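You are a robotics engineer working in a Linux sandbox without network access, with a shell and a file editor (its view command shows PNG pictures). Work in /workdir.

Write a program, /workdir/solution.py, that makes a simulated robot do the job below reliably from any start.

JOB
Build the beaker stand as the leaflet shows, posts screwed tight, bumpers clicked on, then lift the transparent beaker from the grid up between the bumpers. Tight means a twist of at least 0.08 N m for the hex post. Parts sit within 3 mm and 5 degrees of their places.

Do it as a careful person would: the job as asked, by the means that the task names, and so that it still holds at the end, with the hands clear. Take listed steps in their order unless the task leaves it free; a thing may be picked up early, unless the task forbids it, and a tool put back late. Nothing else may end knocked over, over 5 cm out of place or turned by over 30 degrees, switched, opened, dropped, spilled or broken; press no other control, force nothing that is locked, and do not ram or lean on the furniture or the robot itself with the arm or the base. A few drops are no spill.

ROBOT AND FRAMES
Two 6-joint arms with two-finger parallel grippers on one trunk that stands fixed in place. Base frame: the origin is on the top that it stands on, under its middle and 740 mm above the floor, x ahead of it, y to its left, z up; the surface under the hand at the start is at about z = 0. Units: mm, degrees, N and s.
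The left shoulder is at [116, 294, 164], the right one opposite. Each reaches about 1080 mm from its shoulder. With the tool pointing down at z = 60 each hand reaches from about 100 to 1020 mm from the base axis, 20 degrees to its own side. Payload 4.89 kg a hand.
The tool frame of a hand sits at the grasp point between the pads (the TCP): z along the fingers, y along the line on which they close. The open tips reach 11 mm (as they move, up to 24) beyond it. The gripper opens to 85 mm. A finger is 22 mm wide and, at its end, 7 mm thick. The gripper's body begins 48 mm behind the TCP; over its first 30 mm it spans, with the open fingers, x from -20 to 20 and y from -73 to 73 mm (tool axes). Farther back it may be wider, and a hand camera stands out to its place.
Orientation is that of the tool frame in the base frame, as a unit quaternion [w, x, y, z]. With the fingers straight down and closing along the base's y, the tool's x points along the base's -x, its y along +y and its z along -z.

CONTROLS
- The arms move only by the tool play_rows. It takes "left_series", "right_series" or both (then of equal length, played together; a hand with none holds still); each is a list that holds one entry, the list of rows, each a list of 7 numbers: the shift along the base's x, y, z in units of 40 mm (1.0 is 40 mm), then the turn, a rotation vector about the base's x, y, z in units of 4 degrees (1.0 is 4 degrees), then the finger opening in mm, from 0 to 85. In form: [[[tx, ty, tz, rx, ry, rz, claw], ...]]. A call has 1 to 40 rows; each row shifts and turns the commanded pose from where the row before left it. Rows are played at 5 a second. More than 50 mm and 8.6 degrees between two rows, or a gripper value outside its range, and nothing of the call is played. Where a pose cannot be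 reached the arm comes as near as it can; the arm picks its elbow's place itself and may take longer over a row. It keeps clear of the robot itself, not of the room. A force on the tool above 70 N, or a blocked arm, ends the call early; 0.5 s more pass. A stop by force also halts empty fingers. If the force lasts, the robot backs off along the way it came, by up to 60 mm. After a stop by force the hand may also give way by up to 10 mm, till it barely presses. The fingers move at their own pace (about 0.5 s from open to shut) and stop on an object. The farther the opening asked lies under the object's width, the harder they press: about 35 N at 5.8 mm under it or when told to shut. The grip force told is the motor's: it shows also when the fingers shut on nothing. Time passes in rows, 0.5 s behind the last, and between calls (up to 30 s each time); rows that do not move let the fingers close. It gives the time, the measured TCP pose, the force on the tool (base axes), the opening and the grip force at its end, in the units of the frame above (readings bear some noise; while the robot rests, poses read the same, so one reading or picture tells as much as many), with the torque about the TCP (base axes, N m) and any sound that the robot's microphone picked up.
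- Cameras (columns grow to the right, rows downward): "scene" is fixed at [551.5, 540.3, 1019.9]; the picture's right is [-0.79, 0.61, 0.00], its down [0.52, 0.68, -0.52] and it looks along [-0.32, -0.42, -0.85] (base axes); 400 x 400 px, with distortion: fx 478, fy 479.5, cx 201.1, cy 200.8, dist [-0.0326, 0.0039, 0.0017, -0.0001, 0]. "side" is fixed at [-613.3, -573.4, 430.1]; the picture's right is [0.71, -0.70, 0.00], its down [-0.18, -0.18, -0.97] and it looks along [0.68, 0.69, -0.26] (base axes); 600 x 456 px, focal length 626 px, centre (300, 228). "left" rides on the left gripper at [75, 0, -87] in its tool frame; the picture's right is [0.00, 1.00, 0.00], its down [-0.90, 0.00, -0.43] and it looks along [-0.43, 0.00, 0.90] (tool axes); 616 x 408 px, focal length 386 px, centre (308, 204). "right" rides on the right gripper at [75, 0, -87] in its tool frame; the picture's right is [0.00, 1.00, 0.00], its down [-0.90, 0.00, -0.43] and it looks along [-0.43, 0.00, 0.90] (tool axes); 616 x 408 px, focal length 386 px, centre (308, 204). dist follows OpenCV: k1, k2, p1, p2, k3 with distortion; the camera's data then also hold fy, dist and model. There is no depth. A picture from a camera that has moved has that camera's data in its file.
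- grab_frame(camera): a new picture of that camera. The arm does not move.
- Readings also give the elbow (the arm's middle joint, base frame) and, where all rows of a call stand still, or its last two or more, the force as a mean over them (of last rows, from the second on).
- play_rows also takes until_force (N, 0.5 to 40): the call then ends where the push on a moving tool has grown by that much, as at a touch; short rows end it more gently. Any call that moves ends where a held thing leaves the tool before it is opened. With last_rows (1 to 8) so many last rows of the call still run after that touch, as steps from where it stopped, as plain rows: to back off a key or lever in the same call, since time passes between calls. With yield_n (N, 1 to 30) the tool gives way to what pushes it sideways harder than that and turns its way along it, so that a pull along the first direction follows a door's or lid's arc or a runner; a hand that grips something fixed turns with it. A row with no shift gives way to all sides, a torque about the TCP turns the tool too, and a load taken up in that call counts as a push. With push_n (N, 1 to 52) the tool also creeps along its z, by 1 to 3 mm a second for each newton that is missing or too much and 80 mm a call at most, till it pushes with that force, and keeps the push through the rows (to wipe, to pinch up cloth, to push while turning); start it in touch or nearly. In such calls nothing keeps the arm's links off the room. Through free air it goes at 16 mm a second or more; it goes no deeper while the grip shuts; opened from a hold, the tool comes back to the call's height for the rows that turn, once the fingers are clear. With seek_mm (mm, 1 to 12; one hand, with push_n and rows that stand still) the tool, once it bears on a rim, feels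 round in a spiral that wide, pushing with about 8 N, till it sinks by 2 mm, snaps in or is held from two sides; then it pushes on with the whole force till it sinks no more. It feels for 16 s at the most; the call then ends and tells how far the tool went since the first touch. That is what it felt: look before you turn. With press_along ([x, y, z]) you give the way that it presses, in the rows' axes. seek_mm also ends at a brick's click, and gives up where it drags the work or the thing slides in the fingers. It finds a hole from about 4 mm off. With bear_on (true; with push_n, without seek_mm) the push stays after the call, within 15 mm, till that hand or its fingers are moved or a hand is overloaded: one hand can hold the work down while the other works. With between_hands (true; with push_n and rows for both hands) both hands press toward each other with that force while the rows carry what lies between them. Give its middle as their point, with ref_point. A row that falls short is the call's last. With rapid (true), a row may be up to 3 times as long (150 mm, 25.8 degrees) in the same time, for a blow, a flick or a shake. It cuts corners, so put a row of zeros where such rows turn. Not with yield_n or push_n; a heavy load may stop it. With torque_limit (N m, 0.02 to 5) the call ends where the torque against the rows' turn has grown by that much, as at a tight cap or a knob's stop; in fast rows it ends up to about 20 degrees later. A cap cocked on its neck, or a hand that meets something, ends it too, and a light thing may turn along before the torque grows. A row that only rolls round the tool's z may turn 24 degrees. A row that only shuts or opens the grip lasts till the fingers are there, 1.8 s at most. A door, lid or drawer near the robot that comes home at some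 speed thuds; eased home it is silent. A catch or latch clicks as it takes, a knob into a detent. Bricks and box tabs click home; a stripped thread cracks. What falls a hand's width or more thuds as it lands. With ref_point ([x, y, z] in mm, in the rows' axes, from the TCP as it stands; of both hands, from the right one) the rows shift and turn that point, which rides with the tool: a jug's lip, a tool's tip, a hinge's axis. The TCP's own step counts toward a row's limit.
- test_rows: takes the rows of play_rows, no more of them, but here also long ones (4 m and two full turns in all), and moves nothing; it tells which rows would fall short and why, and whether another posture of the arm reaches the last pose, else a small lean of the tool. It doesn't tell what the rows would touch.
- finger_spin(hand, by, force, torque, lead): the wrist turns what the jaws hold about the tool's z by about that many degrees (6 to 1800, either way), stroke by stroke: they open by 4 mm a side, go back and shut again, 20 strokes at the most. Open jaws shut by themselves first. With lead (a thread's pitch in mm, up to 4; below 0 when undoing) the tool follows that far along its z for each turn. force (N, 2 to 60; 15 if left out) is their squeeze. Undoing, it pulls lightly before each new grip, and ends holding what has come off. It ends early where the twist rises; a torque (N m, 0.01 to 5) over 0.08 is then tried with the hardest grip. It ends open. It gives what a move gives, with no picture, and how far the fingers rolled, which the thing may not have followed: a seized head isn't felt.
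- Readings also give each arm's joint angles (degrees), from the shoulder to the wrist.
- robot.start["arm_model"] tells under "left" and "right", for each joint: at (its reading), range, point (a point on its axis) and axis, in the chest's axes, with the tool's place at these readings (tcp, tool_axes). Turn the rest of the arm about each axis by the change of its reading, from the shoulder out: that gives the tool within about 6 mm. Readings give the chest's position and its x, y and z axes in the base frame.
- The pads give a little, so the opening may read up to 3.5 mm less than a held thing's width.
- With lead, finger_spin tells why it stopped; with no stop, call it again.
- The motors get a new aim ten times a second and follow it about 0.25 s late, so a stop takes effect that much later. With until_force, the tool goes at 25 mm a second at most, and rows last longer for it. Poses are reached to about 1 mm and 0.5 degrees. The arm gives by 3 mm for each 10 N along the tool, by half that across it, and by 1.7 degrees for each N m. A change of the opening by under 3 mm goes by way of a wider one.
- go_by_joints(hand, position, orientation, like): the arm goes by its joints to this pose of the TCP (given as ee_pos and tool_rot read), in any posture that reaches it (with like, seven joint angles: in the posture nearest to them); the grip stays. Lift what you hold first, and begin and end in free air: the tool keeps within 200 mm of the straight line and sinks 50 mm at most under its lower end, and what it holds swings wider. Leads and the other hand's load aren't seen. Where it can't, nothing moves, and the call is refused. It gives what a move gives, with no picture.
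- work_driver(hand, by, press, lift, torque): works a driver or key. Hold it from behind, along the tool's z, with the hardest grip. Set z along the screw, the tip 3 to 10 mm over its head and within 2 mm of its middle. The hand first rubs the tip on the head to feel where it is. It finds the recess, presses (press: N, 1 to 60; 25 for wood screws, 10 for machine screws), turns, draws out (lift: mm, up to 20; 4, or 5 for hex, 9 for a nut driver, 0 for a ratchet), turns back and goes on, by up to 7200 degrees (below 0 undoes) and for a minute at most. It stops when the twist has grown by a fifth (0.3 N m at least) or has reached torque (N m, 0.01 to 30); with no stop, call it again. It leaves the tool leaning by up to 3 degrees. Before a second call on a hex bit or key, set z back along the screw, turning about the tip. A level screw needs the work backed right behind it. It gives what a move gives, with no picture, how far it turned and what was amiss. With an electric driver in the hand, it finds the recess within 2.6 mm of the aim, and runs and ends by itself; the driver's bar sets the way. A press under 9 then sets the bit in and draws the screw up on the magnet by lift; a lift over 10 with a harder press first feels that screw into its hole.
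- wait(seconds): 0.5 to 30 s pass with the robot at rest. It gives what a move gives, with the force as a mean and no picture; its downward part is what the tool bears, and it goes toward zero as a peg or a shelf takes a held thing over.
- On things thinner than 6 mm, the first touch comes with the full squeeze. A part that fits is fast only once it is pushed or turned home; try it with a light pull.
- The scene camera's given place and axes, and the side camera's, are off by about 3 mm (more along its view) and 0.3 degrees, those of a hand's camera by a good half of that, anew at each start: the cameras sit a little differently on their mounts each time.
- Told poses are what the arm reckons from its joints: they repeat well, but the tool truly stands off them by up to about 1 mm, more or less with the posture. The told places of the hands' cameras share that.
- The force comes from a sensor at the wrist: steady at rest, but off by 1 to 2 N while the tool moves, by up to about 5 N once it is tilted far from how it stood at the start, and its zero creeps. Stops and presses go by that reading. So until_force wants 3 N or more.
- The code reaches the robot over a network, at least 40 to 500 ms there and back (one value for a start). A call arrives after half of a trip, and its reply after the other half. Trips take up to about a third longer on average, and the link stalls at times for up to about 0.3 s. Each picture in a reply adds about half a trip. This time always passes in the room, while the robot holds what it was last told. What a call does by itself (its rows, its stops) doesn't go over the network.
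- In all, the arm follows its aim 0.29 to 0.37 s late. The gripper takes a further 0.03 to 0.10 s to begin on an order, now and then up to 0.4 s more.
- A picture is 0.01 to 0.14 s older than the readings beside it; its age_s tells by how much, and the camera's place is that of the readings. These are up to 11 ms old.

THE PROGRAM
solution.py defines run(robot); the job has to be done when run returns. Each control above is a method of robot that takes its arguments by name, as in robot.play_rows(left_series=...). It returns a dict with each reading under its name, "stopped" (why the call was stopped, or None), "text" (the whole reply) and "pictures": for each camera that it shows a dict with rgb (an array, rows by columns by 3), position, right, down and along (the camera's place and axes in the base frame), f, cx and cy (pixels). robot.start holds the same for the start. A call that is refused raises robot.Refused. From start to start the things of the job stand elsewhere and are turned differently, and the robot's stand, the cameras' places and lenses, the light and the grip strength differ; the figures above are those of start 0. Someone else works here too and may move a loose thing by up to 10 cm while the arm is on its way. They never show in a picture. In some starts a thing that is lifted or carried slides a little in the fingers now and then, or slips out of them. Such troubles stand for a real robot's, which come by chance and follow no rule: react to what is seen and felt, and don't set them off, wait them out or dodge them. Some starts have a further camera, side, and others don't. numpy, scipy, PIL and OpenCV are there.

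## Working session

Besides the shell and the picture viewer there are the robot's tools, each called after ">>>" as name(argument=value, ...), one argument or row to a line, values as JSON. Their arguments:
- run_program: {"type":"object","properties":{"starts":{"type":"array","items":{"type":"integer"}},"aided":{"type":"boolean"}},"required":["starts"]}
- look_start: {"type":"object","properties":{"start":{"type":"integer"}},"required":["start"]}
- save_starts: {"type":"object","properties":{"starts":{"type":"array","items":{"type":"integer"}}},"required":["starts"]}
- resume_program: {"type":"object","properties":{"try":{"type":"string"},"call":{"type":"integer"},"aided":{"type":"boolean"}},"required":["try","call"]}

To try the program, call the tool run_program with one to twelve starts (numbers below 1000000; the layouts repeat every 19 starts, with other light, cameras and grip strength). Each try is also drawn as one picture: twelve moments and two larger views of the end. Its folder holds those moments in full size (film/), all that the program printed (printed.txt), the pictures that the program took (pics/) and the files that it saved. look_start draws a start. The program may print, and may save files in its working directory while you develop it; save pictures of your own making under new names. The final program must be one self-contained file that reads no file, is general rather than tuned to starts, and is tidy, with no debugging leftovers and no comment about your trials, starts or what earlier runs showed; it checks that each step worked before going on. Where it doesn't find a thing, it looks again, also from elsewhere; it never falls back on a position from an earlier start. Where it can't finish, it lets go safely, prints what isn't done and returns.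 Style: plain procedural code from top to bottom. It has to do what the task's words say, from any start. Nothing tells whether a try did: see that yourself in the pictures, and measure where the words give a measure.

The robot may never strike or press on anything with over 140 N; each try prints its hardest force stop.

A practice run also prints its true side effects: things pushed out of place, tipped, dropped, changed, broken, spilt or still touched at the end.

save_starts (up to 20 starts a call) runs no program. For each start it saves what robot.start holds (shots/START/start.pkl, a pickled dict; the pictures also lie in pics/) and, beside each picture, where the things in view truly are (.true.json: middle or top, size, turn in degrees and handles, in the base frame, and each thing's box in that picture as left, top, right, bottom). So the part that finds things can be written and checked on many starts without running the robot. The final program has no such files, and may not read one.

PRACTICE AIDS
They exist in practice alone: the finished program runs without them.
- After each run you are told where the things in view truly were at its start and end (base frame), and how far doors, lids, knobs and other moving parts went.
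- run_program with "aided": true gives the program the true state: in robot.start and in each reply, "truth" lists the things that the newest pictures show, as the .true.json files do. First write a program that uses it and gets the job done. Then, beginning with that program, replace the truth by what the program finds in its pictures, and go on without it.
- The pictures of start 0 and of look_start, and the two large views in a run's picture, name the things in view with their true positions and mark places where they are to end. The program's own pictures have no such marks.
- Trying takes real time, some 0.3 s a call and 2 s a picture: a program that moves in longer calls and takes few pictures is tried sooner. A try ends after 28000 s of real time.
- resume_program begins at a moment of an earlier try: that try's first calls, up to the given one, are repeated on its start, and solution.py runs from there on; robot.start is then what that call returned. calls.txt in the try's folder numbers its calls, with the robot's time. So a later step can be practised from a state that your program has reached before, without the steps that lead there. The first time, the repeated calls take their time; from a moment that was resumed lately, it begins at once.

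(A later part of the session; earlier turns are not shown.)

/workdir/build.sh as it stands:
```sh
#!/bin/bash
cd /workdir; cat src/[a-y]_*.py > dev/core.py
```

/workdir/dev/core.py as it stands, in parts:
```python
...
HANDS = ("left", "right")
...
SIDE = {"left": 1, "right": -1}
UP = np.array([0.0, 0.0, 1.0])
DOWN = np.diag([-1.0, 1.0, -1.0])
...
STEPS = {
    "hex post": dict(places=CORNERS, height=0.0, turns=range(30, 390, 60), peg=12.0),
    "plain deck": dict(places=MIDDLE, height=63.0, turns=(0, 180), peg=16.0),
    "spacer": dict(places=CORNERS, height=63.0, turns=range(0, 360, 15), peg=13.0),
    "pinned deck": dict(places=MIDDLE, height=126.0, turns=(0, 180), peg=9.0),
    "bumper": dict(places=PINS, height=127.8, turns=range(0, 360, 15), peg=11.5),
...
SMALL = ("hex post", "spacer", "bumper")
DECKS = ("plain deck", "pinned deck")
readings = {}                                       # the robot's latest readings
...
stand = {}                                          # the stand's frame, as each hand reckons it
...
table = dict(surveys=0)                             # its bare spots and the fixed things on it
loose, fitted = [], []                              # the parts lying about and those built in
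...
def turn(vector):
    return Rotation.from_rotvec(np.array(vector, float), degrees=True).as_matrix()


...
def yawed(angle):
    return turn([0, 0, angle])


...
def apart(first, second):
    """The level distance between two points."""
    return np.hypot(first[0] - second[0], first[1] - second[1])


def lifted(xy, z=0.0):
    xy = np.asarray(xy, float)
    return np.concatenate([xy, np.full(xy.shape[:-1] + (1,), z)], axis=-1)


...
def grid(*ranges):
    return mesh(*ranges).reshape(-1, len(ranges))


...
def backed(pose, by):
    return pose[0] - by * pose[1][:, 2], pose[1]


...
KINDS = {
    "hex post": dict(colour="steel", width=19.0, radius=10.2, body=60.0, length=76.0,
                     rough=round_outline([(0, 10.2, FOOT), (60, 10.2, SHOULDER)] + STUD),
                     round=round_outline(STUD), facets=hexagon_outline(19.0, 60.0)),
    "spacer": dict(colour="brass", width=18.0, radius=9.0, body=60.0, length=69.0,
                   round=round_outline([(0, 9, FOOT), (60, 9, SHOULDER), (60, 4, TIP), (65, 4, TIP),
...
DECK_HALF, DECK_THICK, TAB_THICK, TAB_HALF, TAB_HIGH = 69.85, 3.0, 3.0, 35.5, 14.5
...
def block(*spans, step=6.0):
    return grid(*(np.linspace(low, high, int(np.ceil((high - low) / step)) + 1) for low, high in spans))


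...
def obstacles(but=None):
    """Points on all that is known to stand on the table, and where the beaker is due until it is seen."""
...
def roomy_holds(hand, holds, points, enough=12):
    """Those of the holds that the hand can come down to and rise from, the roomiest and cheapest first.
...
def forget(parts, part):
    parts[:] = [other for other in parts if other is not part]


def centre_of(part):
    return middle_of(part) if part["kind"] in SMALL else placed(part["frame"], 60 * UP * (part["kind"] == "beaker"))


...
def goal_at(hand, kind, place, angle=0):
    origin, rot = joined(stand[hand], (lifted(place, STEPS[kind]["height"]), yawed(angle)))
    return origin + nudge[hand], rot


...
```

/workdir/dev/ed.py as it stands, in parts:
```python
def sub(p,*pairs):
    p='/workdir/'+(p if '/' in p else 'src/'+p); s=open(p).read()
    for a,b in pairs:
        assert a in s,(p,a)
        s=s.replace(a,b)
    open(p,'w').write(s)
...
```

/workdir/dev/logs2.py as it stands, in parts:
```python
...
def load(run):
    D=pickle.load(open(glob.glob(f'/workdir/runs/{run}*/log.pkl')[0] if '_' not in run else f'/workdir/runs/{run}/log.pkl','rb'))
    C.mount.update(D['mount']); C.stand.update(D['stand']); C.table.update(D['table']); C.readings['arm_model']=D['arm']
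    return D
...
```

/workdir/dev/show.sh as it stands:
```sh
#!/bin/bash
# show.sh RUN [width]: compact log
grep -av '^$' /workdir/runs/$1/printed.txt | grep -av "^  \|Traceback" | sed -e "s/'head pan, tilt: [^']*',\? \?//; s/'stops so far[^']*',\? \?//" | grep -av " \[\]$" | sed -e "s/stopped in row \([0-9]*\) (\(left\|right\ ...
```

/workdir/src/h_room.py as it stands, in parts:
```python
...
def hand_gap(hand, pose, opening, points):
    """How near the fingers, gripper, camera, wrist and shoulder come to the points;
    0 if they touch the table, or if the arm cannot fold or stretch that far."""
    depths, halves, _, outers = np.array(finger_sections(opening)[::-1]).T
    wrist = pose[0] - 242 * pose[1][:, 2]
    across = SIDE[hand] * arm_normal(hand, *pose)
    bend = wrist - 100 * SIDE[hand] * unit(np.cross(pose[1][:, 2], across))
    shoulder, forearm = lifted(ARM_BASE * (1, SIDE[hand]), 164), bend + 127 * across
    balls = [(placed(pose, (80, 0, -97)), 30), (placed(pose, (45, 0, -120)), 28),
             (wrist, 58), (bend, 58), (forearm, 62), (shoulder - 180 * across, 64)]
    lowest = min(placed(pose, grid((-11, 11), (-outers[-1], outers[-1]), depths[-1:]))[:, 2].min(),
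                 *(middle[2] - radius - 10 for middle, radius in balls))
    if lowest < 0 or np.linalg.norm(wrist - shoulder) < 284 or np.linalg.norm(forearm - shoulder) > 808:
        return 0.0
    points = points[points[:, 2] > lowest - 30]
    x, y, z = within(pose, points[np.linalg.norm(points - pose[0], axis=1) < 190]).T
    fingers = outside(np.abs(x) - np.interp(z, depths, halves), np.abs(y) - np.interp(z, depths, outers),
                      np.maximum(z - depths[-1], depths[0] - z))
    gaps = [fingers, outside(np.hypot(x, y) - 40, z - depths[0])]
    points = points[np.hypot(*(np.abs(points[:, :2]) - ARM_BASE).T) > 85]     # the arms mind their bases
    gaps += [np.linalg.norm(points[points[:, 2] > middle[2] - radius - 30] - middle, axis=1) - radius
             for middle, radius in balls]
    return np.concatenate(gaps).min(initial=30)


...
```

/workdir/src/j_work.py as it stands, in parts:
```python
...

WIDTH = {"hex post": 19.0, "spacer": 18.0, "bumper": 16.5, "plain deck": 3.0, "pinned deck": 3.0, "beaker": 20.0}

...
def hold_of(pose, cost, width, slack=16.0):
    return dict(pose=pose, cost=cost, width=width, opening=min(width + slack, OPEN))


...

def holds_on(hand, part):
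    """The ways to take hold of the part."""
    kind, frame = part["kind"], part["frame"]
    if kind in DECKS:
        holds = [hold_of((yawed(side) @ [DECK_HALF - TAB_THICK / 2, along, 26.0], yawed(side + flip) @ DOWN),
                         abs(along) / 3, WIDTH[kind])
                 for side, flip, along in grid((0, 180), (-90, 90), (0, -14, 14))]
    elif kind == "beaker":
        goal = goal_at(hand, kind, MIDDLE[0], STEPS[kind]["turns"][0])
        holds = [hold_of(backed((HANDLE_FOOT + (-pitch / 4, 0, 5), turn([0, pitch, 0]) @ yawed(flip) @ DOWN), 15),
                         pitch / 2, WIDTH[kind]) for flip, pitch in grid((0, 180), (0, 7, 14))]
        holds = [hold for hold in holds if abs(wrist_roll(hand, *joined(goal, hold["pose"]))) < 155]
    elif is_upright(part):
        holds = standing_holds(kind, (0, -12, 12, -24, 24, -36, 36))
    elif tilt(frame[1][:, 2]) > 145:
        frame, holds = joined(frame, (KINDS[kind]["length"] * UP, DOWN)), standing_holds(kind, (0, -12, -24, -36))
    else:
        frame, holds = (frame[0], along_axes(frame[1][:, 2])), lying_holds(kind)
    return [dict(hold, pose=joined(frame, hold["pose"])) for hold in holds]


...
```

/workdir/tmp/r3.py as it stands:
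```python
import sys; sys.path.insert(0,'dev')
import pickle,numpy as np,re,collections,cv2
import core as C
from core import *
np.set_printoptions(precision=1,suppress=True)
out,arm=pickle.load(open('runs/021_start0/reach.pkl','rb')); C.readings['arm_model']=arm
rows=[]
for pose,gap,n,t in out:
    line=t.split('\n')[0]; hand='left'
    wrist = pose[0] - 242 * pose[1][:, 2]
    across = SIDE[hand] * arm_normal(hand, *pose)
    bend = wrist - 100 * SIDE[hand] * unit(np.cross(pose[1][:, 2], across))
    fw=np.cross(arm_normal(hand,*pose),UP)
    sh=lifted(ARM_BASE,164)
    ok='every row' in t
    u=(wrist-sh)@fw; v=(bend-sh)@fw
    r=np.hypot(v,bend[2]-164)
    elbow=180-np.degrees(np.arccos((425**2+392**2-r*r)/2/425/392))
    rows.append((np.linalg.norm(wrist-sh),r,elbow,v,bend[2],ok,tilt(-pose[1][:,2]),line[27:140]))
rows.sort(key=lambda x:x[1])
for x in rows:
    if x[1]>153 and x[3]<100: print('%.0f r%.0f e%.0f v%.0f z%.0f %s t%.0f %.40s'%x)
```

```bash
cd /workdir && python3 tmp/r3.py 2>/dev/null | sort -t v -k2 -n | awk '{printf "%s %s %s %s %s | ", $2,$4,$5,substr($6,1,1),$7}'; echo; dev/show.sh 022_start0 | tail -30 | cut -c1-200
```

```text
r188 v-100 z323 F t36 | r198 v-98 z336 F t36 | r188 v-98 z324 F t24 | r172 v-51 z328 F t24 | r200 v-51 z358 F t24 | r182 v-16 z345 F t12 | r206 v-14 z369 F t36 | r181 v-13 z345 F t12 | r204 v18 z368 F t12 | r198 v24 z360 F t12 | r207 v28 z369 F t12 | r178 v42 z337 T t12 | r252 v43 z412 T t0 | r252 v44 z412 T t0 | r252 v44 z412 T t0 | r252 v45 z412 T t0 | r252 v46 z412 T t0 | r252 v46 z412 T t0 | r252 v47 z412 T t0 | r254 v53 z412 T t0 | r254 v53 z412 T t0 | r254 v53 z412 T t0 | r254 v53 z412 T t0 | r199 v54 z356 F t12 | r254 v55 z412 T t0 | r254 v57 z412 T t0 | r255 v61 z412 T t0 | r255 v61 z412 T t0 | r190 v62 z344 T t12 |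 r256 v63 z412 T t0 | r256 v63 z412 T t0 | r208 v65 z362 T t0 | r256 v65 z412 T t0 | r257 v66 z412 T t0 | r212 v69 z365 F t36 | r257 v69 z412 T t0 | r257 v69 z412 T t0 | r257 v69 z412 T t0 | r258 v69 z412 T t0 | r258 v70 z412 T t0 | r157 v72 z304 F t36 | r258 v72 z412 T t0 | r259 v73 z412 T t0 | r259 v74 z412 T t0 | r259 v75 z412 T t0 | r260 v79 z412 T t0 | r261 v80 z412 T t0 | r208 v81 z356 T t24 | r261 v81 z412 T t0 | r261 v81 z412 T t0 | r179 v82 z324 T t36 | r198 v84 z344 T t12 | r195 v85 z340 T t12 | r263 v88 z412 T t0 | r157 v89 z294 T t12 | r263 v89 z412 T t0 | r217 v90 z362 T t0 | r264 v90 z412 T t0 | r264 v91 z412 T t0 | r265 v92 z412 T t0 | r265 v94 z412 T t0 | r266 v95 z412 T t0 | r266 v95 z412 T t0 | r216 v97 z357 T t12 | r160 v98 z291 F t36 | r153 v98 z282 F t12 | r229 v98 z371 T t12 | r226 v99 z367 T t12 | r267 v99 z412 T t0 | r267 v100 z412 T t0 | 
[650] stock cpu162 plain deck [260.7 430.8  16.5] t9 y100 s0.39
[653]   test: right: row 5, 6, 7, 8, 9 (row 5: joint 3 at its end (1 is at the shoulder); short by 79.0 mm and 2.0 degrees; no clear posture r
[654]   test: right: row 7, 8 (row 7: the arm would meet the other arm; short by 35.0 mm and 0.0 degrees; no clear posture reaches the last po
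   (3 tests)
Trying again: there is no room to take hold of the plain deck
[656]   recover
[656] FETCH t1358 plain deck [260.7 430.8  16.5] t9 y100 s0.39
[657]   test: left: row 2, 3 (row 2: the arm would meet the robot's body; short by 37.0 mm and 0.0 degrees; no clear posture reaches the last 
[658]   test: left: row 2, 3 (row 2: the arm would meet the robot's body; short by 29.0 mm and 1.0 degrees; no clear posture reaches the last 
   (6 tests)
[674] stock cpu165 plain deck [260.6 430.7  16.7] t9 y-80 s0.40
[677]   test: right: row 5, 6, 7, 8, 9 (row 5: joint 3 at its end (1 is at the shoulder); short by 79.0 mm and 2.0 degrees; no clear posture r
[678]   test: right: row 7, 8 (row 7: the arm would meet the other arm; short by 38.0 mm and 0.0 degrees; no clear posture reaches the last po
   (3 tests)
Trying again: there is no room to take hold of the plain deck
[680]   recover
[680] FETCH t1391 plain deck [260.6 430.7  16.7] t9 y-80 s0.40
[681]   test: left: row 2, 3 (row 2: the arm would meet the robot's body; short by 37.0 mm and 0.0 degrees; no clear posture reaches the last 
[682]   test: left: row 2, 3 (row 2: the arm would meet the robot's body; short by 29.0 mm and 1.0 degrees; no clear posture reaches the last 
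   (6 tests)
[698] stock cpu169 plain deck [260.9 430.8  16.6] t10 y100 s0.41
[701]   test: right: row 5, 6, 7, 8, 9 (row 5: joint 3 at its end (1 is at the shoulder); short by 80.0 mm and 2.0 degrees; no clear posture r
[702]   test: right: row 7, 8 (row 7: the arm would meet the other arm; short by 34.0 mm and 0.0 degrees; no clear posture reaches the last po
   (3 tests)
Trying again: there is no room to take hold of the plain deck
[704]   recover
Stopped: too many tries with the plain deck
[704]   recover
Not done: 1 x plain deck, 4 x spacer, 1 x pinned deck, 4 x bumper, 1 x beaker
cpu 169 pictures 105 calls 704
```

```bash
cd /workdir && cat dev/ed.py && python3 - <<'E'
import sys; sys.path.insert(0,'dev')
from ed import *
sub('h_room.py',
('''    if lowest < 0 or np.linalg.norm(wrist - shoulder) < 284 or np.linalg.norm(forearm - shoulder) > 808:
        return 0.0
''','''    ahead = (forearm - shoulder) @ np.cross(SIDE[hand] * across, UP)
    if lowest < 0 or ahead < 35 or not 153 < np.linalg.norm(forearm - shoulder) < 808:
        return 0.0
'''))
sub('j_work.py',
('''        holds = [hold_of((yawed(side) @ [DECK_HALF - TAB_THICK / 2, along, 26.0], yawed(side + flip) @ DOWN),
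                         abs(along) / 3, WIDTH[kind])
                 for side, flip, along in grid((0, 180), (-90, 90), (0, -14, 14))]
''','''        holds = tab_holds()
'''),
('''def holds_on(hand, part):
''','''def tab_holds():
    """Holds in the frame of a deck."""
    for side, flip, along, pitch in grid((0, 180), (-90, 90), (0, -14, 14), (0, -10, 10, -20, 20)):
        pads = yawed(side) @ [DECK_HALF - TAB_THICK / 2, along, 11 + abs(pitch) / 8]
        rot = yawed(side + flip) @ turn([0, pitch, 0]) @ DOWN
        yield hold_of(backed((pads, rot), 15), abs(along) / 2 + abs(pitch) / 4, TAB_THICK)


def holds_on(hand, part):
'''),
('''WIDTH = {"hex post": 19.0, "spacer": 18.0, "bumper": 16.5, "plain deck": 3.0, "pinned deck": 3.0, "beaker": 20.0}''',
'''WIDTH = {"hex post": 19.0, "spacer": 18.0, "bumper": 16.5, "beaker": 20.0}'''))
E
grep -n "WIDTH" src/*.py; ./build.sh; cat dev/evalhold.py; cat tmp/g1.py | head -60; grep -n "def finger_sections" -A22 src/*.py
```

```text
def sub(p,*pairs):
    p='/workdir/'+(p if '/' in p else 'src/'+p); s=open(p).read()
    for a,b in pairs:
        assert a in s,(p,a)
        s=s.replace(a,b)
    open(p,'w').write(s)
def cut(p,start,end,new):
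    p='/workdir/'+(p if '/' in p else 'src/'+p); s=open(p).read()
    i=s.index(start); j=s.index(end,i+1) if end else len(s)
    open(p,'w').write(s[:i]+new+s[j:])
src/j_work.py:5:WIDTH = {"hex post": 19.0, "spacer": 18.0, "bumper": 16.5, "beaker": 20.0}
src/j_work.py:28:            yield hold_of((middle - 15 * rot[:, 2], rot), cost + abs(pitch) / 4 + abs(aside) / 2, WIDTH[kind])
src/j_work.py:34:    length, width = KINDS[kind]["length"], 22.0 if kind == "hex post" else WIDTH[kind]
src/j_work.py:64:                         pitch / 2, WIDTH[kind]) for flip, pitch in grid((0, 180), (0, 7, 14))]
src/j_work.py:156:    hold = hold_of(pose_on(in_hand(hand)), 0, WIDTH[kind])
import sys; sys.path.insert(0,'/workdir/dev')
from logs2 import *
import time
N={'hex post':'hex post','spacer':'brass spacer','bumper':'guide bumper','plain deck':'plain deck','pinned deck':'pinned deck','beaker':'small transparent beaker'}
OFF={'hex post':1.0,'spacer':0.8,'bumper':0.5,'plain deck':5.8,'pinned deck':6,'beaker':-19}
rs=C.resighted; F=[]
def rs2(*a): r=rs(*a); F.append(r); return r
C.resighted=rs2
for run in sys.argv[1:]:
    D=load(run)
    for e in D['log']:
        if e['stack'][-1:]!=['check_hold']: continue
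        v=view(e); state(e); h=e['hand']; C.held[h]=dict(C.held[h]); C.held[h].setdefault('sideways',False)
        C.look=lambda r,h:v
        p0=C.in_hand(h); k=p0['kind']
        if len(sys.argv)>1 and k in C.SMALL and e['call']%2: C.held[h]['frame']=C.joined(C.inverse(C.tool(h)),C.raised(p0['frame'],12.4))
        if k=='beaker': C.held[h]['frame']=(np.array([65.5,0,54.5]),C.inverse(C.tool(h))[1]@C.yawed(C.heading(C.tool(h)[1][:,0]))); p0=C.in_hand(h)
        F.clear(); t0=time.time(); C.check_hold(None,h); p=C.in_hand(h)
        c=C.centre_of(p); own=[t for t in e['truth'] if t['name']==N[k]]
        t=min(own,key=lambda t:np.linalg.norm(np.array(t['centre'])-c)); tc=np.array(t['centre'])-OFF[k]*C.UP
        if k=='beaker': tc+=18*C.yawed(t['yaw'])[:,0]
        print(run[2:3]+run[9:],e['call'],k[:6],'err',c-tc,'tilt %.1f/%d'%(C.tilt(p['frame'][1][:,2]),t['tilt']),'was',C.centre_of(p0)-tc,' '.join('%.2f'%f['score'] for f in F),'%.1fs'%(time.time()-t0))
import sys; sys.path.insert(0,'/workdir/dev')
from logs2 import *
from core import *
import time
D=load(sys.argv[1]); rng=np.random.default_rng(int(sys.argv[3])); kind=sys.argv[2]
E=[e for e in D['log'] if e['stack'][-1:]==['grasp'] and sum(p['kind']==kind for p in e['fitted'])==3][0]
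state(E); S=stand['left'][0]; loose[:]=[p for p in loose if p['kind']!=kind]
P=obstacles(); n=0; res=[]
L=KINDS[kind]['length']; r=WIDTH[kind]/2
top=max([p['frame'][0][2] for p in fitted if p['kind'] in DECKS],default=None)
while n<40:
    xy=S[:2]+rng.normal(0,85,2); ax=yawed(rng.uniform(0,360))[:,0]
    ends=xy+np.outer([-L/2,L/2],ax[:2])-S[:2]
    onplate=(np.abs(ends[:,0])<83)&(ends[:,1]<83)&(ends[:,1]>-197)
    if top and (np.abs(xy-S[:2])<62).all(): z=top
    elif onplate.all(): z=12.7
    else: z=0
    part=dict(kind=kind,frame=(at_height(xy,z+r)-ax*L/2,along_axes(ax)),score=.5)
    Q=P[P[:,2]>z+1]
    g=cKDTree(Q).query(axis_points(part,15))[0].min()-r
    if g<0 or (g>6 and rng.random()<0.8): continue
    n+=1; t=time.time()
    H=[roomy_holds(h,holds_on(h,part),P) for h in HANDS]
    c=min([h[0]['cost'] for h in H if h],default=-1)
    res.append(c)
    if c<0: print('  none at',(xy-S[:2]).round(),z,'heading',round(heading(ax)),'gap %.1f'%g,'%.0fs'%(time.time()-t),flush=True)
res=np.array(res); print(kind,'none',(res<0).sum(),'cheap',((res>=0)&(res<10)).sum(),'rescue',(res>=10).sum())
src/d_outline.py:10:def finger_sections(opening):
src/d_outline.py-11-    """Cross-sections of one finger from its tip back: z, half width in x, least and most y."""
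src/d_outline.py-12-    tip, inner = tip_reach(opening), opening / 2
src/d_outline.py-13-    outer = 62 + opening * 11 / 85
src/d_outline.py-14-    return [(tip, 11, inner, inner + 7), (tip - 17, 11, inner, inner + 9),
src/d_outline.py-15-            (tip - 37, 14, inner, inner + 23), (tip - 48, 16, inner + 1, inner + 33),
src/d_outline.py-16-            (-48, 20, 6 + inner / 2, outer - 4), (-78, 20, 0, outer)]
src/d_outline.py-17-
src/d_outline.py-18-
src/d_outline.py-19-def unhidden(view, opening):
src/d_outline.py-20-    """1 where the fingers leave the camera's view free."""
src/d_outline.py-21-    mask = np.ones(view["rgb"].shape[:2], np.uint8)
src/d_outline.py-22-    in_tool = dict(view, eye=CAMERA_AT, axes=(turn([0, -CAMERA_LEAN, 0]) @ yawed(90)).T)
src/d_outline.py-23-    in_tool = mounted(dict(in_tool, told=(in_tool["eye"], in_tool["axes"])), mount[view["hand"]])
src/d_outline.py-24-    sections = finger_sections(opening)
src/d_outline.py-25-    for side in (-1, 1):
src/d_outline.py-26-        for pair in zip(sections, sections[1:]):
src/d_outline.py-27-            corners = [(x, side * y, z) for z, half, *ys in pair for x in (-half, half) for y in ys]
src/d_outline.py-28-            pixels = np.round(project(in_tool, corners)).astype(np.int32)
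src/d_outline.py-29-            cv2.fillConvexPoly(mask, cv2.convexHull(pixels), 0)
src/d_outline.py-30-    return cv2.erode(mask, np.ones((5, 5), np.uint8), borderValue=0).astype(np.float32)
src/d_outline.py-31-
src/d_outline.py-32-
```

```bash
cd /workdir && cat > dev/evallayouts.py <<'E'
import sys; sys.path.insert(0,'/workdir/dev')
import json,glob,pickle,numpy as np
import core as C
from core import *
np.set_printoptions(precision=0,suppress=True)
N={'hex post':'hex post','brass spacer':'spacer','guide bumper':'bumper','plain deck':'plain deck','pinned deck':'pinned deck','small transparent beaker':'beaker'}
for i in map(int,sys.argv[1:]):
    T={}
    for f in glob.glob(f'shots/{i}/pics/*.true.json'):
        for t in json.load(open(f))['things']: T[(t['name'],tuple(t['centre']))]=t
    d=pickle.load(open(f'shots/{i}/start.pkl','rb')); readings.update(d)
    loose.clear(); fitted.clear(); table['fixed']=block((730,730),(-700,700),(0,600),step=20)
    b=[t for t in T.values() if 'beaker' in t['name']][0]
    S=np.round((np.array(b['centre'][:2])+(15,173)-(18,0))/50)*50+(18,0)
    for h in HANDS: stand[h]=(lifted(S,12.7),np.eye(3))
    for t in T.values():
        k=N.get(t['name']); c=np.array(t['centre'],float)
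        if k is None: continue
        if k in SMALL:
            L=KINDS[k]['length']
            if t['tilt']>20: continue
            fr=(c-UP*L/2,yawed(t['yaw']+90))
        elif k in DECKS: fr=(c-UP*5.5,yawed(t['yaw']-90))
        else: fr=(lifted(S+(0,-162.5),31),yawed(t['yaw']))
        loose.append(dict(kind=k,frame=fr,score=.5,tilt=t['tilt']))
    out=[]
    for k in STEPS:
        for place in STEPS[k]['places']:
            own=[p for p in loose if p['kind']==k]
            if own:
                p=min(own,key=lambda p:apart(centre_of(p),S))
                vs=[p]
                if k in DECKS and p['tilt']: vs=[dict(p,frame=(p['frame'][0],turn(yawed(a)[:,0]*p['tilt'])@p['frame'][1])) for a in range(0,360,45)]
                r=[]
                for v in vs:
                    P=obstacles(but=p)
                    H=[roomy_holds(h,holds_on(h,v),P,8) for h in HANDS]
                    r.append((sum(map(len,H)),min([h[0]['cost'] for h in H if h],default=-1)))
                if min(x[0] for x in r)<5 or max(x[1] for x in r)>3.1: out.append('%s %s %s'%(k,centre_of(p)[:2],' '.join('%d/%.0f'%x for x in r)))
                forget(loose,p)
            fitted.append(dict(kind=k,frame=goal_at('left',k,place),place=place))
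    print(i,S,'; '.join(out),flush=True)
E
(python3 dev/evallayouts.py 0 1 2 3 4 5 6 7 8 9 > tmp/o1.txt &  python3 dev/evallayouts.py 10 11 12 13 14 15 16 17 18 > tmp/o2.txt; wait); cat tmp/o1.txt tmp/o2.txt
```

```text
0 [268.  50.] 
1 [ 368. -100.] spacer [468. -22.] 180/4
2 [318.   0.] bumper [296.  93.] 12/6
3 [318. -50.] spacer [423. -37.] 124/9; bumper [226.  21.] 2/12
4 [368. 100.] bumper [275.  50.] 6/12
5 [368.  50.] 
6 [368. -50.] spacer [461.  32.] 212/7
7 [368.   0.] 
8 [368.   0.] bumper [276. -41.] 4/12; bumper [266.  87.] 76/6
9 [ 268. -100.] 
10 [368.   0.] bumper [259.  43.] 83/6
11 [368.   0.] spacer [479.  50.] 135/4
12 [368.   0.] bumper [276.   2.] 4/12
13 [368.   0.] 
14 [368.   0.] bumper [262.  16.] 87/6
15 [368. -50.] bumper [266. -83.] 55/6
16 [ 368. -100.] bumper [269. -61.] 25/6
17 [368.   0.] 
18 [368. -50.] bumper [273.   2.] 18/6
```

```bash
cd /workdir && ls runs | tail -20; ls runs/022_start18; head -20 runs/022_start18/calls.txt | cut -c1-150; tail -3 runs/022_start18/calls.txt | cut -c1-150; ls -l --time-style=full-iso runs/022_start18 runs/022_start0 | head -30; ls -l --time-style=full-iso runs/022_start18/pics | sed -n '2,4p;$p'
```

```text
015_start11
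016_start1
016_start13
016_start2
016_start3
016_start4
016_start6
017_start13
017_start2
017_start3
017_start6
018_start9
019_start0
019_start1
019_start18
019_start9
020_start1
021_start0
022_start0
022_start18
calls.txt
film
film.png
log.pkl
pics
printed.txt
solution.py
1 0.1 s test_rows
2 3.9 s play_rows
3 4.0 s test_rows
4 7.2 s play_rows
5 7.2 s test_rows
6 7.4 s test_rows
7 12.1 s play_rows
8 12.2 s grab_frame
9 12.7 s test_rows
10 12.8 s test_rows
11 15.4 s play_rows
12 15.5 s grab_frame
13 15.7 s test_rows
14 15.8 s test_rows
15 19.8 s play_rows
16 19.9 s grab_frame
17 20.0 s test_rows
18 20.1 s test_rows
19 26.1 s play_rows
20 26.2 s grab_frame
665 1466.7 s grab_frame
666 1467.0 s test_rows
667 1472.2 s play_rows
runs/022_start0:
total 30500
-rw-r--r-- 1 agent agent    15730 1970-01-01 00:00:00.000000000 +0000 calls.txt
drwxr-xr-x 2 agent agent     4096 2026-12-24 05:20:47.955713473 +0000 film
-rw-r--r-- 1 agent agent  1159108 1970-01-01 00:00:00.000000000 +0000 film.png
-rw-r--r-- 1 agent agent 29904532 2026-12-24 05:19:27.015710514 +0000 log.pkl
drwxr-xr-x 2 agent agent    12288 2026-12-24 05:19:13.584397428 +0000 pics
-rw-r--r-- 1 agent agent    39315 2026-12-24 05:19:27.015710514 +0000 printed.txt
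-rw-r--r-- 1 agent agent    88012 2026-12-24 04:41:12.344226180 +0000 solution.py

runs/022_start18:
total 28872
-rw-r--r-- 1 agent agent    14880 1970-01-01 00:00:00.000000000 +0000 calls.txt
drwxr-xr-x 2 agent agent     4096 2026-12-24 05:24:21.343721272 +0000 film
-rw-r--r-- 1 agent agent  1058509 1970-01-01 00:00:00.000000000 +0000 film.png
-rw-r--r-- 1 agent agent 28356279 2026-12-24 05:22:45.299717761 +0000 log.pkl
drwxr-xr-x 2 agent agent    12288 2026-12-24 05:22:39.541194682 +0000 pics
-rw-r--r-- 1 agent agent    18848 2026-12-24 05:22:45.299717761 +0000 printed.txt
-rw-r--r-- 1 agent agent    88012 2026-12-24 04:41:12.439912824 +0000 solution.py
-rw-r--r-- 1 agent agent    188 1970-01-01 00:00:00.000000000 +0000 000_left.json
-rw-r--r-- 1 agent agent 337485 1970-01-01 00:00:00.000000000 +0000 000_left.png
-rw-r--r-- 1 agent agent    192 1970-01-01 00:00:00.000000000 +0000 000_right.json
-rw-r--r-- 1 agent agent 344649 1970-01-01 00:00:00.000000000 +0000 717_left.png
```

```bash
cd /workdir && for r in runs/01[6-9]* runs/02*; do echo $r $(stat -c %y $r/solution.py | cut -c12-19) $(stat -c %y $r/printed.txt | cut -c12-19) film $(stat -c %y $r/film | cut -c12-19) calls $(wc -l < $r/calls.txt) sim $(tail -1 $r/calls.txt | cut -d' ' -f2) pics $(ls $r/pics/*.png | wc -l) $(grep -o "cpu [0-9]* pic" $r/printed.txt); done
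```

```text
runs/016_start1 23:38:26 00:04:46 film 00:05:46 calls 314 sim 968.0 pics 77 cpu 76 pic
runs/016_start13 23:38:25 23:45:23 film 23:45:49 calls 129 sim 196.8 pics 36 cpu 51 pic
runs/016_start2 23:38:51 00:11:55 film 00:12:52 calls 500 sim 1395.8 pics 137 cpu 120 pic
runs/016_start3 23:38:23 23:55:51 film 23:56:32 calls 177 sim 609.8 pics 52 cpu 64 pic
runs/016_start4 23:38:50 00:09:19 film 00:10:13 calls 523 sim 1247.2 pics 119 cpu 113 pic
runs/016_start6 23:38:26 00:02:45 film 00:03:22 calls 319 sim 939.9 pics 73 cpu 73 pic
runs/017_start13 00:41:00 01:13:17 film 01:14:34 calls 740 sim 1460.6 pics 151 cpu 98 pic
runs/017_start2 00:41:00 01:14:14 film 01:15:35 calls 658 sim 1412.5 pics 130 cpu 102 pic
runs/017_start3 00:40:58 01:20:26 film 01:22:00 calls 927 sim 1609.0 pics 145 cpu 129 pic
runs/017_start6 00:41:00 02:30:36 film 02:34:53 calls 2869 sim 5062.9 pics 642 cpu 1005 pic
runs/018_start9 02:43:22 02:45:19 film 02:45:30 calls 211 sim 50.3 pics 4
runs/019_start0 02:48:32 03:52:31 film 03:54:14 calls 1998 sim 2010.0 pics 129 cpu 194 pic
runs/019_start1 02:48:30 03:33:02 film 03:34:41 calls 831 sim 1533.0 pics 173 cpu 334 pic
runs/019_start18 02:48:30 03:21:49 film 03:23:08 calls 689 sim 1054.5 pics 116 cpu 262 pic
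runs/019_start9 02:48:31 03:36:12 film 03:37:31 calls 829 sim 1483.9 pics 149 cpu 176 pic
runs/020_start1 04:00:26 04:14:05 film 04:14:57 calls 313 sim 548.9 pics 10
runs/021_start0 04:17:05 04:17:05 film 04:23:37 calls 646 sim 216.4 pics 4
runs/022_start0 04:41:12 05:19:27 film 05:20:47 calls 704 sim 1424.2 pics 109 cpu 169 pic
runs/022_start18 04:41:12 05:22:45 film 05:24:21 calls 667 sim 1472.2 pics 129 cpu 136 pic
```

```bash
cd /workdir
cat src/c_view.py src/e_parts.py src/g_beaker.py
```

```text
# ---------------------------------------------------------------- pictures

def mounted(view, error):
    """The view with its camera's place corrected by a mounting error (mm, degrees)."""
    eye, axes = view["told"]
    return dict(view, eye=eye + error[:3] @ axes, axes=turn(error[3:]) @ axes)


def view_of(hand, reply):
    picture = reply["pictures"][hand]
    axes = Rotation.from_matrix([picture[name] for name in ("right", "down", "along")]).as_matrix()
    view = dict(hand=hand, rgb=np.asarray(picture["rgb"], np.float32), f=picture["f"],
                centre=np.array([picture["cx"], picture["cy"]]) - 0.5,
                told=(np.array(picture["position"], float), axes))
    return mounted(view, mount[hand])


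def look(robot, hand):
    return with_edges(view_of(hand, noted(robot.grab_frame(camera=hand))), readings[hand + "_opening"])


def project(view, points):
    local = (np.asarray(points) - view["eye"]) @ view["axes"].T
    return view["centre"] + view["f"] * local[..., :2] / np.maximum(local[..., 2:], 1e-3)


def sample(image, pixels):
    """The image's values at these pixels; zero outside."""
    flat = np.asarray(pixels, np.float32).reshape(-1, 2)
    padded = np.zeros((-(-len(flat) // 1024) * 1024, 2), np.float32)
    padded[:len(flat)] = np.clip(flat, -5, 5000)
    values = cv2.remap(image, padded.reshape(-1, 1024, 2), None, cv2.INTER_LINEAR)
    values = values.reshape(len(padded), -1)[:len(flat)]
    return values.reshape(np.shape(pixels)[:-1] + image.shape[2:])


# ------------------------------------------------------- perforated plates

def dark_holes(view, frame, reach):
    """Middles (mm, in the frame's plane) of the hole-sized dark spots around its origin."""
    steps = np.arange(-reach, reach, 0.5)
    pixels = project(view, placed(frame, lifted(mesh(steps, steps))))
    grey = cv2.GaussianBlur(sample(view["rgb"].mean(axis=2), pixels), (0, 0), 1.0)
    ground = cv2.morphologyEx(grey, cv2.MORPH_CLOSE, np.ones((15, 15), np.uint8))
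    dark = (ground - grey) / (ground + 8)
    blob = cv2.GaussianBlur(dark, (0, 0), 3.0) - cv2.GaussianBlur(dark, (0, 0), 7.0)
    peaks = np.argwhere((blob == cv2.dilate(blob, np.ones((13, 13), np.uint8))) & (blob > 0.03))
    window = mesh(np.arange(-7, 8), np.arange(-7, 8))
    holes = []
    for i, j in peaks[((peaks >= 7) & (peaks < len(steps) - 7)).all(axis=1)]:
        patch = dark[i - 7:i + 8, j - 7:j + 8]
        weight = np.clip(patch / patch.max() - 0.3, 0, 0.4)
        middle = (weight[..., None] * window).sum(axis=(0, 1)) / weight.sum()
        holes.append(((i, j) + middle) * 0.5 - reach)
    return np.reshape(holes, (-1, 2))


def grown_lattice(holes, seed, steps):
    """Indices and whole-number coordinates of the holes in one lattice with the seed."""
    coords = (holes - holes[seed]) @ np.linalg.inv(steps)
    members = np.array([seed])
    for radius in (1.5, 2.3, 3.2, 4.5, 6, 8, 11, 15, 20, 26):
        nodes = np.round(coords)
        near = np.flatnonzero((np.abs(coords - nodes).max(axis=1) < 0.11)
                              & (np.linalg.norm(nodes, axis=1) < radius))
        company = cKDTree(nodes[near]).query_ball_point(nodes[near], 1.5, return_length=True)
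        members = near[company >= 4]
        if len(members) < 5:
            break
        mapping, _ = cv2.findHomography(holes[members], nodes[members])
        if mapping is None:
            break
        coords = cv2.perspectiveTransform(holes[None], mapping)[0]
    return members, np.round(coords[members])


def fitted_frame(view, frame, points, pixels):
    """The frame near this one in which these points show at these pixels."""
    def moved(x):
        return frame[0] + x[:3], turn(x[3:]) @ frame[1]

    def misfit(x):
        return (project(view, placed(moved(x), points)) - pixels).ravel()

    return moved(least_squares(misfit, np.zeros(6), loss="soft_l1", f_scale=0.4).x)


def lattices(view, frame, reach):
    """The hole lattices near the frame's plane, largest first: frame, nodes and pixels of each."""
    holes = dark_holes(view, frame, reach)
    if len(holes) < 16:
        return []
    distance, index = cKDTree(holes).query(holes, 5)
    offsets = holes[index[:, 1:]] - holes[:, None]
    seeds = ((np.abs(distance[:, 1:] - PITCH) < 3).all(axis=1)
             & (np.linalg.norm(offsets.sum(axis=1), axis=1) < 1.2))
    found = []
    while seeds.any():
        seed = np.argmax(seeds)
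        seeds[seed] = False
        first = offsets[seed, 0]
        second = offsets[seed, np.argmax(offsets[seed] @ [-first[1], first[0]])]
        if abs(unit(first) @ unit(second)) > 0.25:
            continue
        members, nodes = grown_lattice(holes, seed, np.array([first, second]))
        if len(members) < 16:
            continue
        seeds[members] = False
        pixels = project(view, placed(frame, lifted(holes[members])))
        guess = placed(frame, lifted(holes[seed])), frame[1] @ yawed(heading(first))
        found.append((fitted_frame(view, guess, lifted(nodes * PITCH), pixels), nodes, pixels))
    return sorted(found, key=lambda lattice: -len(lattice[1]))


def matched_holes(view, frame, nodes, reach):
    """The holes of a plate that lies within half a pitch of the frame: points and pixels."""
    points, pixels = np.zeros((0, 3)), np.zeros((0, 2))
    for own, own_nodes, own_pixels in lattices(view, frame, reach):
        local = within(frame, placed(own, lifted(own_nodes * PITCH)))
        whole = np.round(local[:, :2] / PITCH)
        good = ((cKDTree(nodes).query(whole)[0] == 0) & (np.abs(local[:, 2]) < 8)
                & (np.abs(local[:, :2] - whole * PITCH).max(axis=1) < 5.5))
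        if good.mean() > 0.8:
            points = np.vstack([points, lifted(whole[good] * PITCH)])
            pixels = np.vstack([pixels, own_pixels[good]])
    return points, pixels


def plate_in(view, near):
    """The frame of the stand, from the base plate's rows of holes and its end with the studs."""
    for (origin, rot), nodes, _ in lattices(view, (at_height(near, PLATE_TOP), np.eye(3)), 330):
        if tilt(rot[:, 2]) > 4 or abs(origin[2] - PLATE_TOP) > 10:
            continue
        frame = origin, yawed(wrapped(heading(rot[:, 0]), 90))
        whole = np.round(within(frame, placed((origin, rot), lifted(nodes * PITCH)))[:, :2] / PITCH)
        rows, columns = [values[counts >= 4] for values, counts in
                         (np.unique(whole[:, k], return_counts=True) for k in (0, 1))]
        if len(rows) and len(columns) > 12 and np.ptp(rows) == 12:
            middle = placed(frame, lifted(PITCH * np.array([rows.min() + 6, columns.max() - 6])))
            return middle, frame[1]
    return None


def calibrate(hand, views, frame):
    """Fits the hand camera's mounting error and the stand's frame to views of the base plate."""
    seen = [(view, *matched_holes(view, frame, PLATE_NODES, 200)) for view in views]
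    seen = [item for item in seen if len(item[1]) >= 30]
    if len(seen) < 3:
        raise Trouble("the base plate does not show well enough")

    def plate(x):
        return frame[0] + x[6:9], yawed(x[9]) @ frame[1]

    def misfit(x):
        errors = [(project(mounted(view, x[:6]), placed(plate(x), points)) - pixels).ravel()
                  / np.sqrt(len(points)) / 0.6 for view, points, pixels in seen]
        return np.concatenate(errors + [x[:3] / 2, x[3:6] / 0.2, [(plate(x)[0][2] - PLATE_TOP) / 0.7]])

    x = least_squares(misfit, np.zeros(10)).x
    mount[hand], stand[hand] = x[:6], plate(x)


# ---------------------------------------------------- finding the small parts

RIDGES = np.array([(0, -11, 0), (-9.5, -5.5, 0), (-9.5, 5.5, 0), (0, 11, 0)])    # those on top of a lying hex post


def middle_of(part):
    return placed(part["frame"], UP * KINDS[part["kind"]]["length"] / 2)


def is_upright(part):
    return tilt(part["frame"][1][:, 2]) < 35


def along_axes(axes):
    """Rotations whose z lies along these axes and whose y is level."""
    level = unit(np.cross(UP, axes) + [0, 1e-6, 0])
    return np.stack([np.cross(level, axes), level, axes], axis=-1)


def upright_guesses(views, kind, spots, floors):
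    origins = np.vstack([lifted(spots, z) for z in floors])
    origins = origins[colour_match(views, kind, origins, UP[None]) > 0.5]
    return origins, np.tile(np.eye(3), (len(origins), 1, 1))


def askew_guesses(views, kind, studs):
    """Poses of a part that sits askew on one of these studs."""
    rises, angles, ways = grid((2, 6, 10), (7, 14, 21), range(0, 360, 20)).T
    rots = np.array([turn(angle * yawed(way)[:, 0]) for angle, way in zip(angles, ways)])
    origins = np.reshape([stud + rises[:, None] * UP for stud in studs], (-1, 3))
    rots = np.tile(rots, (len(studs), 1, 1))
    good = colour_match(views, kind, origins, rots[:, :, 2]) > 0.5 if studs else []
    return origins[good], rots[good]


def tumbled_guesses(views, kind, spots, floors):
    """Poses of a short part on its side or head wherever its colour shows."""
    shape = KINDS[kind]
    middles = np.vstack([lifted(spots, z + shape["radius"]) for z in floors])
    middles = middles[colour_match(views, kind, middles, 0 * UP[None]) > 0.8]
    axes = np.array([yawed(angle)[:, 0] for angle in range(0, 360, 20)] + [-UP])
    origins = middles[:, None] - axes * shape["length"] / 2
    return origins.reshape(-1, 3), np.tile(along_axes(axes), (len(middles), 1, 1))


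def lying_guesses(views, kind, spots, floors):
    """Poses of a post that lies or leans beside a straight line in a picture."""
    shape, area = KINDS[kind], cKDTree(spots)
    heights = [(z + 9, z + 9) for z in floors] + [(12, 20), (20, 12), (12, 28), (28, 12)]
    origins, axes = [np.zeros((0, 3))], [np.zeros((0, 3))]
    for view in views:
        grey = (view["rgb"][..., 0] ** 0.7 * 5).astype(np.uint8)
        lines = cv2.createLineSegmentDetector().detect(grey)[0]
        if lines is None:
            continue
        pixels = lines.reshape(-1, 2, 2)
        rays = lifted((pixels - view["centre"]) / view["f"], 1.0) @ view["axes"]
        for zs in heights:
            ends = view["eye"] + rays * ((zs - view["eye"][2]) / np.minimum(rays[..., 2], -0.1))[..., None]
            length = np.linalg.norm(ends[:, 1] - ends[:, 0], axis=1)
            ends = ends[(length > 25) & (length < 75) & (area.query(ends.mean(axis=1)[:, :2])[0] < 15)]
            middle, axis = ends.mean(axis=1), unit(ends[:, 1] - ends[:, 0])
            across = unit(np.cross(axis, middle - view["eye"]))
            offsets = [-shape["radius"], shape["radius"]]
            if "facets" in shape:
                offsets = (along_axes(axis) @ RIDGES.T * across[..., None]).sum(axis=1).T[..., None]
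            for offset in offsets:
                for slide, sense in grid((-10, -5, 0, 5, 10), (-1, 1)):
                    origins.append(middle - offset * across + axis * (slide - sense * shape["body"] / 2))
                    axes.append(sense * axis)
    origins, axes = np.vstack(origins), np.vstack(axes)
    good = (colour_match(views, kind, origins, axes) > 0.5) & (np.abs(axes[:, 2]) < 0.5)
    return origins[good], along_axes(axes[good])


def refined(views, kind, frame, reach=2.0):
    """The part whose outline fits the views best near this frame, with its score."""
    shape, axis = KINDS[kind], frame[1][:, 2]
    spread = np.hstack([np.eye(3) * reach, np.zeros((3, 3))])
    if abs(axis[2]) < 0.999:
        spread = np.vstack([spread, np.hstack([np.zeros((2, 3)), frame[1].T[:2] * 2 * reach])])
    pivot = UP * shape["length"] / 2
    frame, _ = best_pose(lambda o, r: outline_match(views, kind, o, r, "soft"), frame, spread, pivot, 6, 100)
    spread = spread * 0.6 / reach
    if "facets" in shape:
        rots = np.array([frame[1] @ yawed(angle) for angle in range(0, 60, 3)])
        frame = frame[0], rots[np.argmax(outline_match(views, kind, np.tile(frame[0], (20, 1)), rots))]
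        spread = np.vstack([spread, [0, 0, 0, *(4 * frame[1][:, 2])]])
    frame, score = best_pose(lambda o, r: outline_match(views, kind, o, r), frame, spread, pivot)
    score *= min(1.0, colour_match(views, kind, frame[0][None], frame[1][None, :, 2])[0] / 0.6)
    if sum(shown(view, placed(frame, pivot)) for view in views) < 2:
        score *= 0.8
    if 0.47 < abs(frame[1][2, 2]) < 0.82:     # a slope at which few things rest
        score *= 0.85
    return dict(kind=kind, frame=frame, score=score)


def best_of(views, kind, guesses, count):
    """The parts that the most promising of the guessed poses lead to."""
    origins, rots = guesses
    scores = np.concatenate([np.zeros(0)] + [
        outline_match(views, kind, origins[k:k + 4000], rots[k:k + 4000], "soft")
        for k in range(0, len(origins), 4000)])
    middles = origins + rots[:, :, 2] * KINDS[kind]["length"] / 2
    parts = []
    while len(parts) < count and (scores > 0.1).any():
        k = np.argmax(scores)
        parts.append(refined(views, kind, (origins[k], rots[k])))
        settled = parts[-1]["score"] > 0.33 or is_upright(parts[-1])
        near = (np.linalg.norm(middles - middles[k], axis=1) < 14) & (rots[:, :, 2] @ rots[k, :, 2] > 0.5)
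        scores[near] *= 0 if settled else 0.75
        scores[k] = 0
    return parts


def axis_points(part, count=7):
    return placed(part["frame"], np.linspace(0.1, 0.9, count)[:, None] * UP * KINDS[part["kind"]]["length"])


def distinct(parts):
    """The best of those parts that take up the same room, best first."""
    kept = []
    for part in sorted(parts, key=lambda part: -part["score"]):
        if all(cKDTree(axis_points(other)).query(axis_points(part))[0].min() > 14 for other in kept):
            kept.append(part)
    return kept


def find_parts(views, kind, spots, floors, studs, count):
    fallen = tumbled_guesses if kind == "bumper" else lying_guesses
    return distinct(best_of(views, kind, upright_guesses(views, kind, spots, floors), count)
                    + best_of(views, kind, askew_guesses(views, kind, studs), 2)
                    + best_of(views, kind, fallen(views, kind, spots, floors), 2 * count))


# -------------------------------------------------------- finding the beaker

def rim_edges():
    """The lip of the beaker, whose foot is the origin and whose spout points along x."""
    edges = []
    for radius, section in ((39.2, SIDES), (36.3, FOOT)):
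        for angle in range(45, 320, 6):
            out, along = yawed(angle).T[:2]
            edges.append([radius * out + 79.7 * UP, 4 * along, UP, UP, (section, 0, 0)])
    return np.array(edges)


BEAKER_RIM, HANDLE_FOOT = rim_edges(), np.array([-66.0, 0.0, 34.5])


def handle_match(views, origins, rots, layer):
    return outline_match(views, "handle", origins + rots @ HANDLE_FOOT, rots, layer)


def beaker_match(views, origins, rots, layer):
    rim = sum(edge_sums(view, BEAKER_RIM, origins, rots, layer) for view in views).sum(axis=2)
    return np.sqrt(np.maximum(rim[0] / (rim[1] + 100), 0) * np.maximum(handle_match(views, origins, rots, layer), 0))


def find_beaker(views, spots, floors):
    """The likeliest beaker, from its dark handle and the lip beside it, as a list of one or none."""
    guesses = upright_guesses(views, "handle", spots, np.add(floors, HANDLE_FOOT[2]))
    rots = np.array([yawed(angle) for angle in np.arange(0, 360, 1.5)])
    spread = np.diag([1.0, 1.0, 1.0, 0, 0, 1.0])[[0, 1, 2, 5]]
    found = []
    for handle in best_of(views, "handle", guesses, 8):
        origins = handle["frame"][0] - rots @ HANDLE_FOOT
        k = np.argmax(beaker_match(views, origins, rots, "soft"))
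        frame, _ = best_pose(lambda o, r: beaker_match(views, o, r, "soft"), (origins[k], rots[k]), spread)
        frame, score = best_pose(lambda o, r: beaker_match(views, o, r, "sharp"), frame, spread / 2)
        found.append(dict(kind="beaker", frame=frame, score=score))
    return sorted(found, key=lambda beaker: -beaker["score"])[:1]
```

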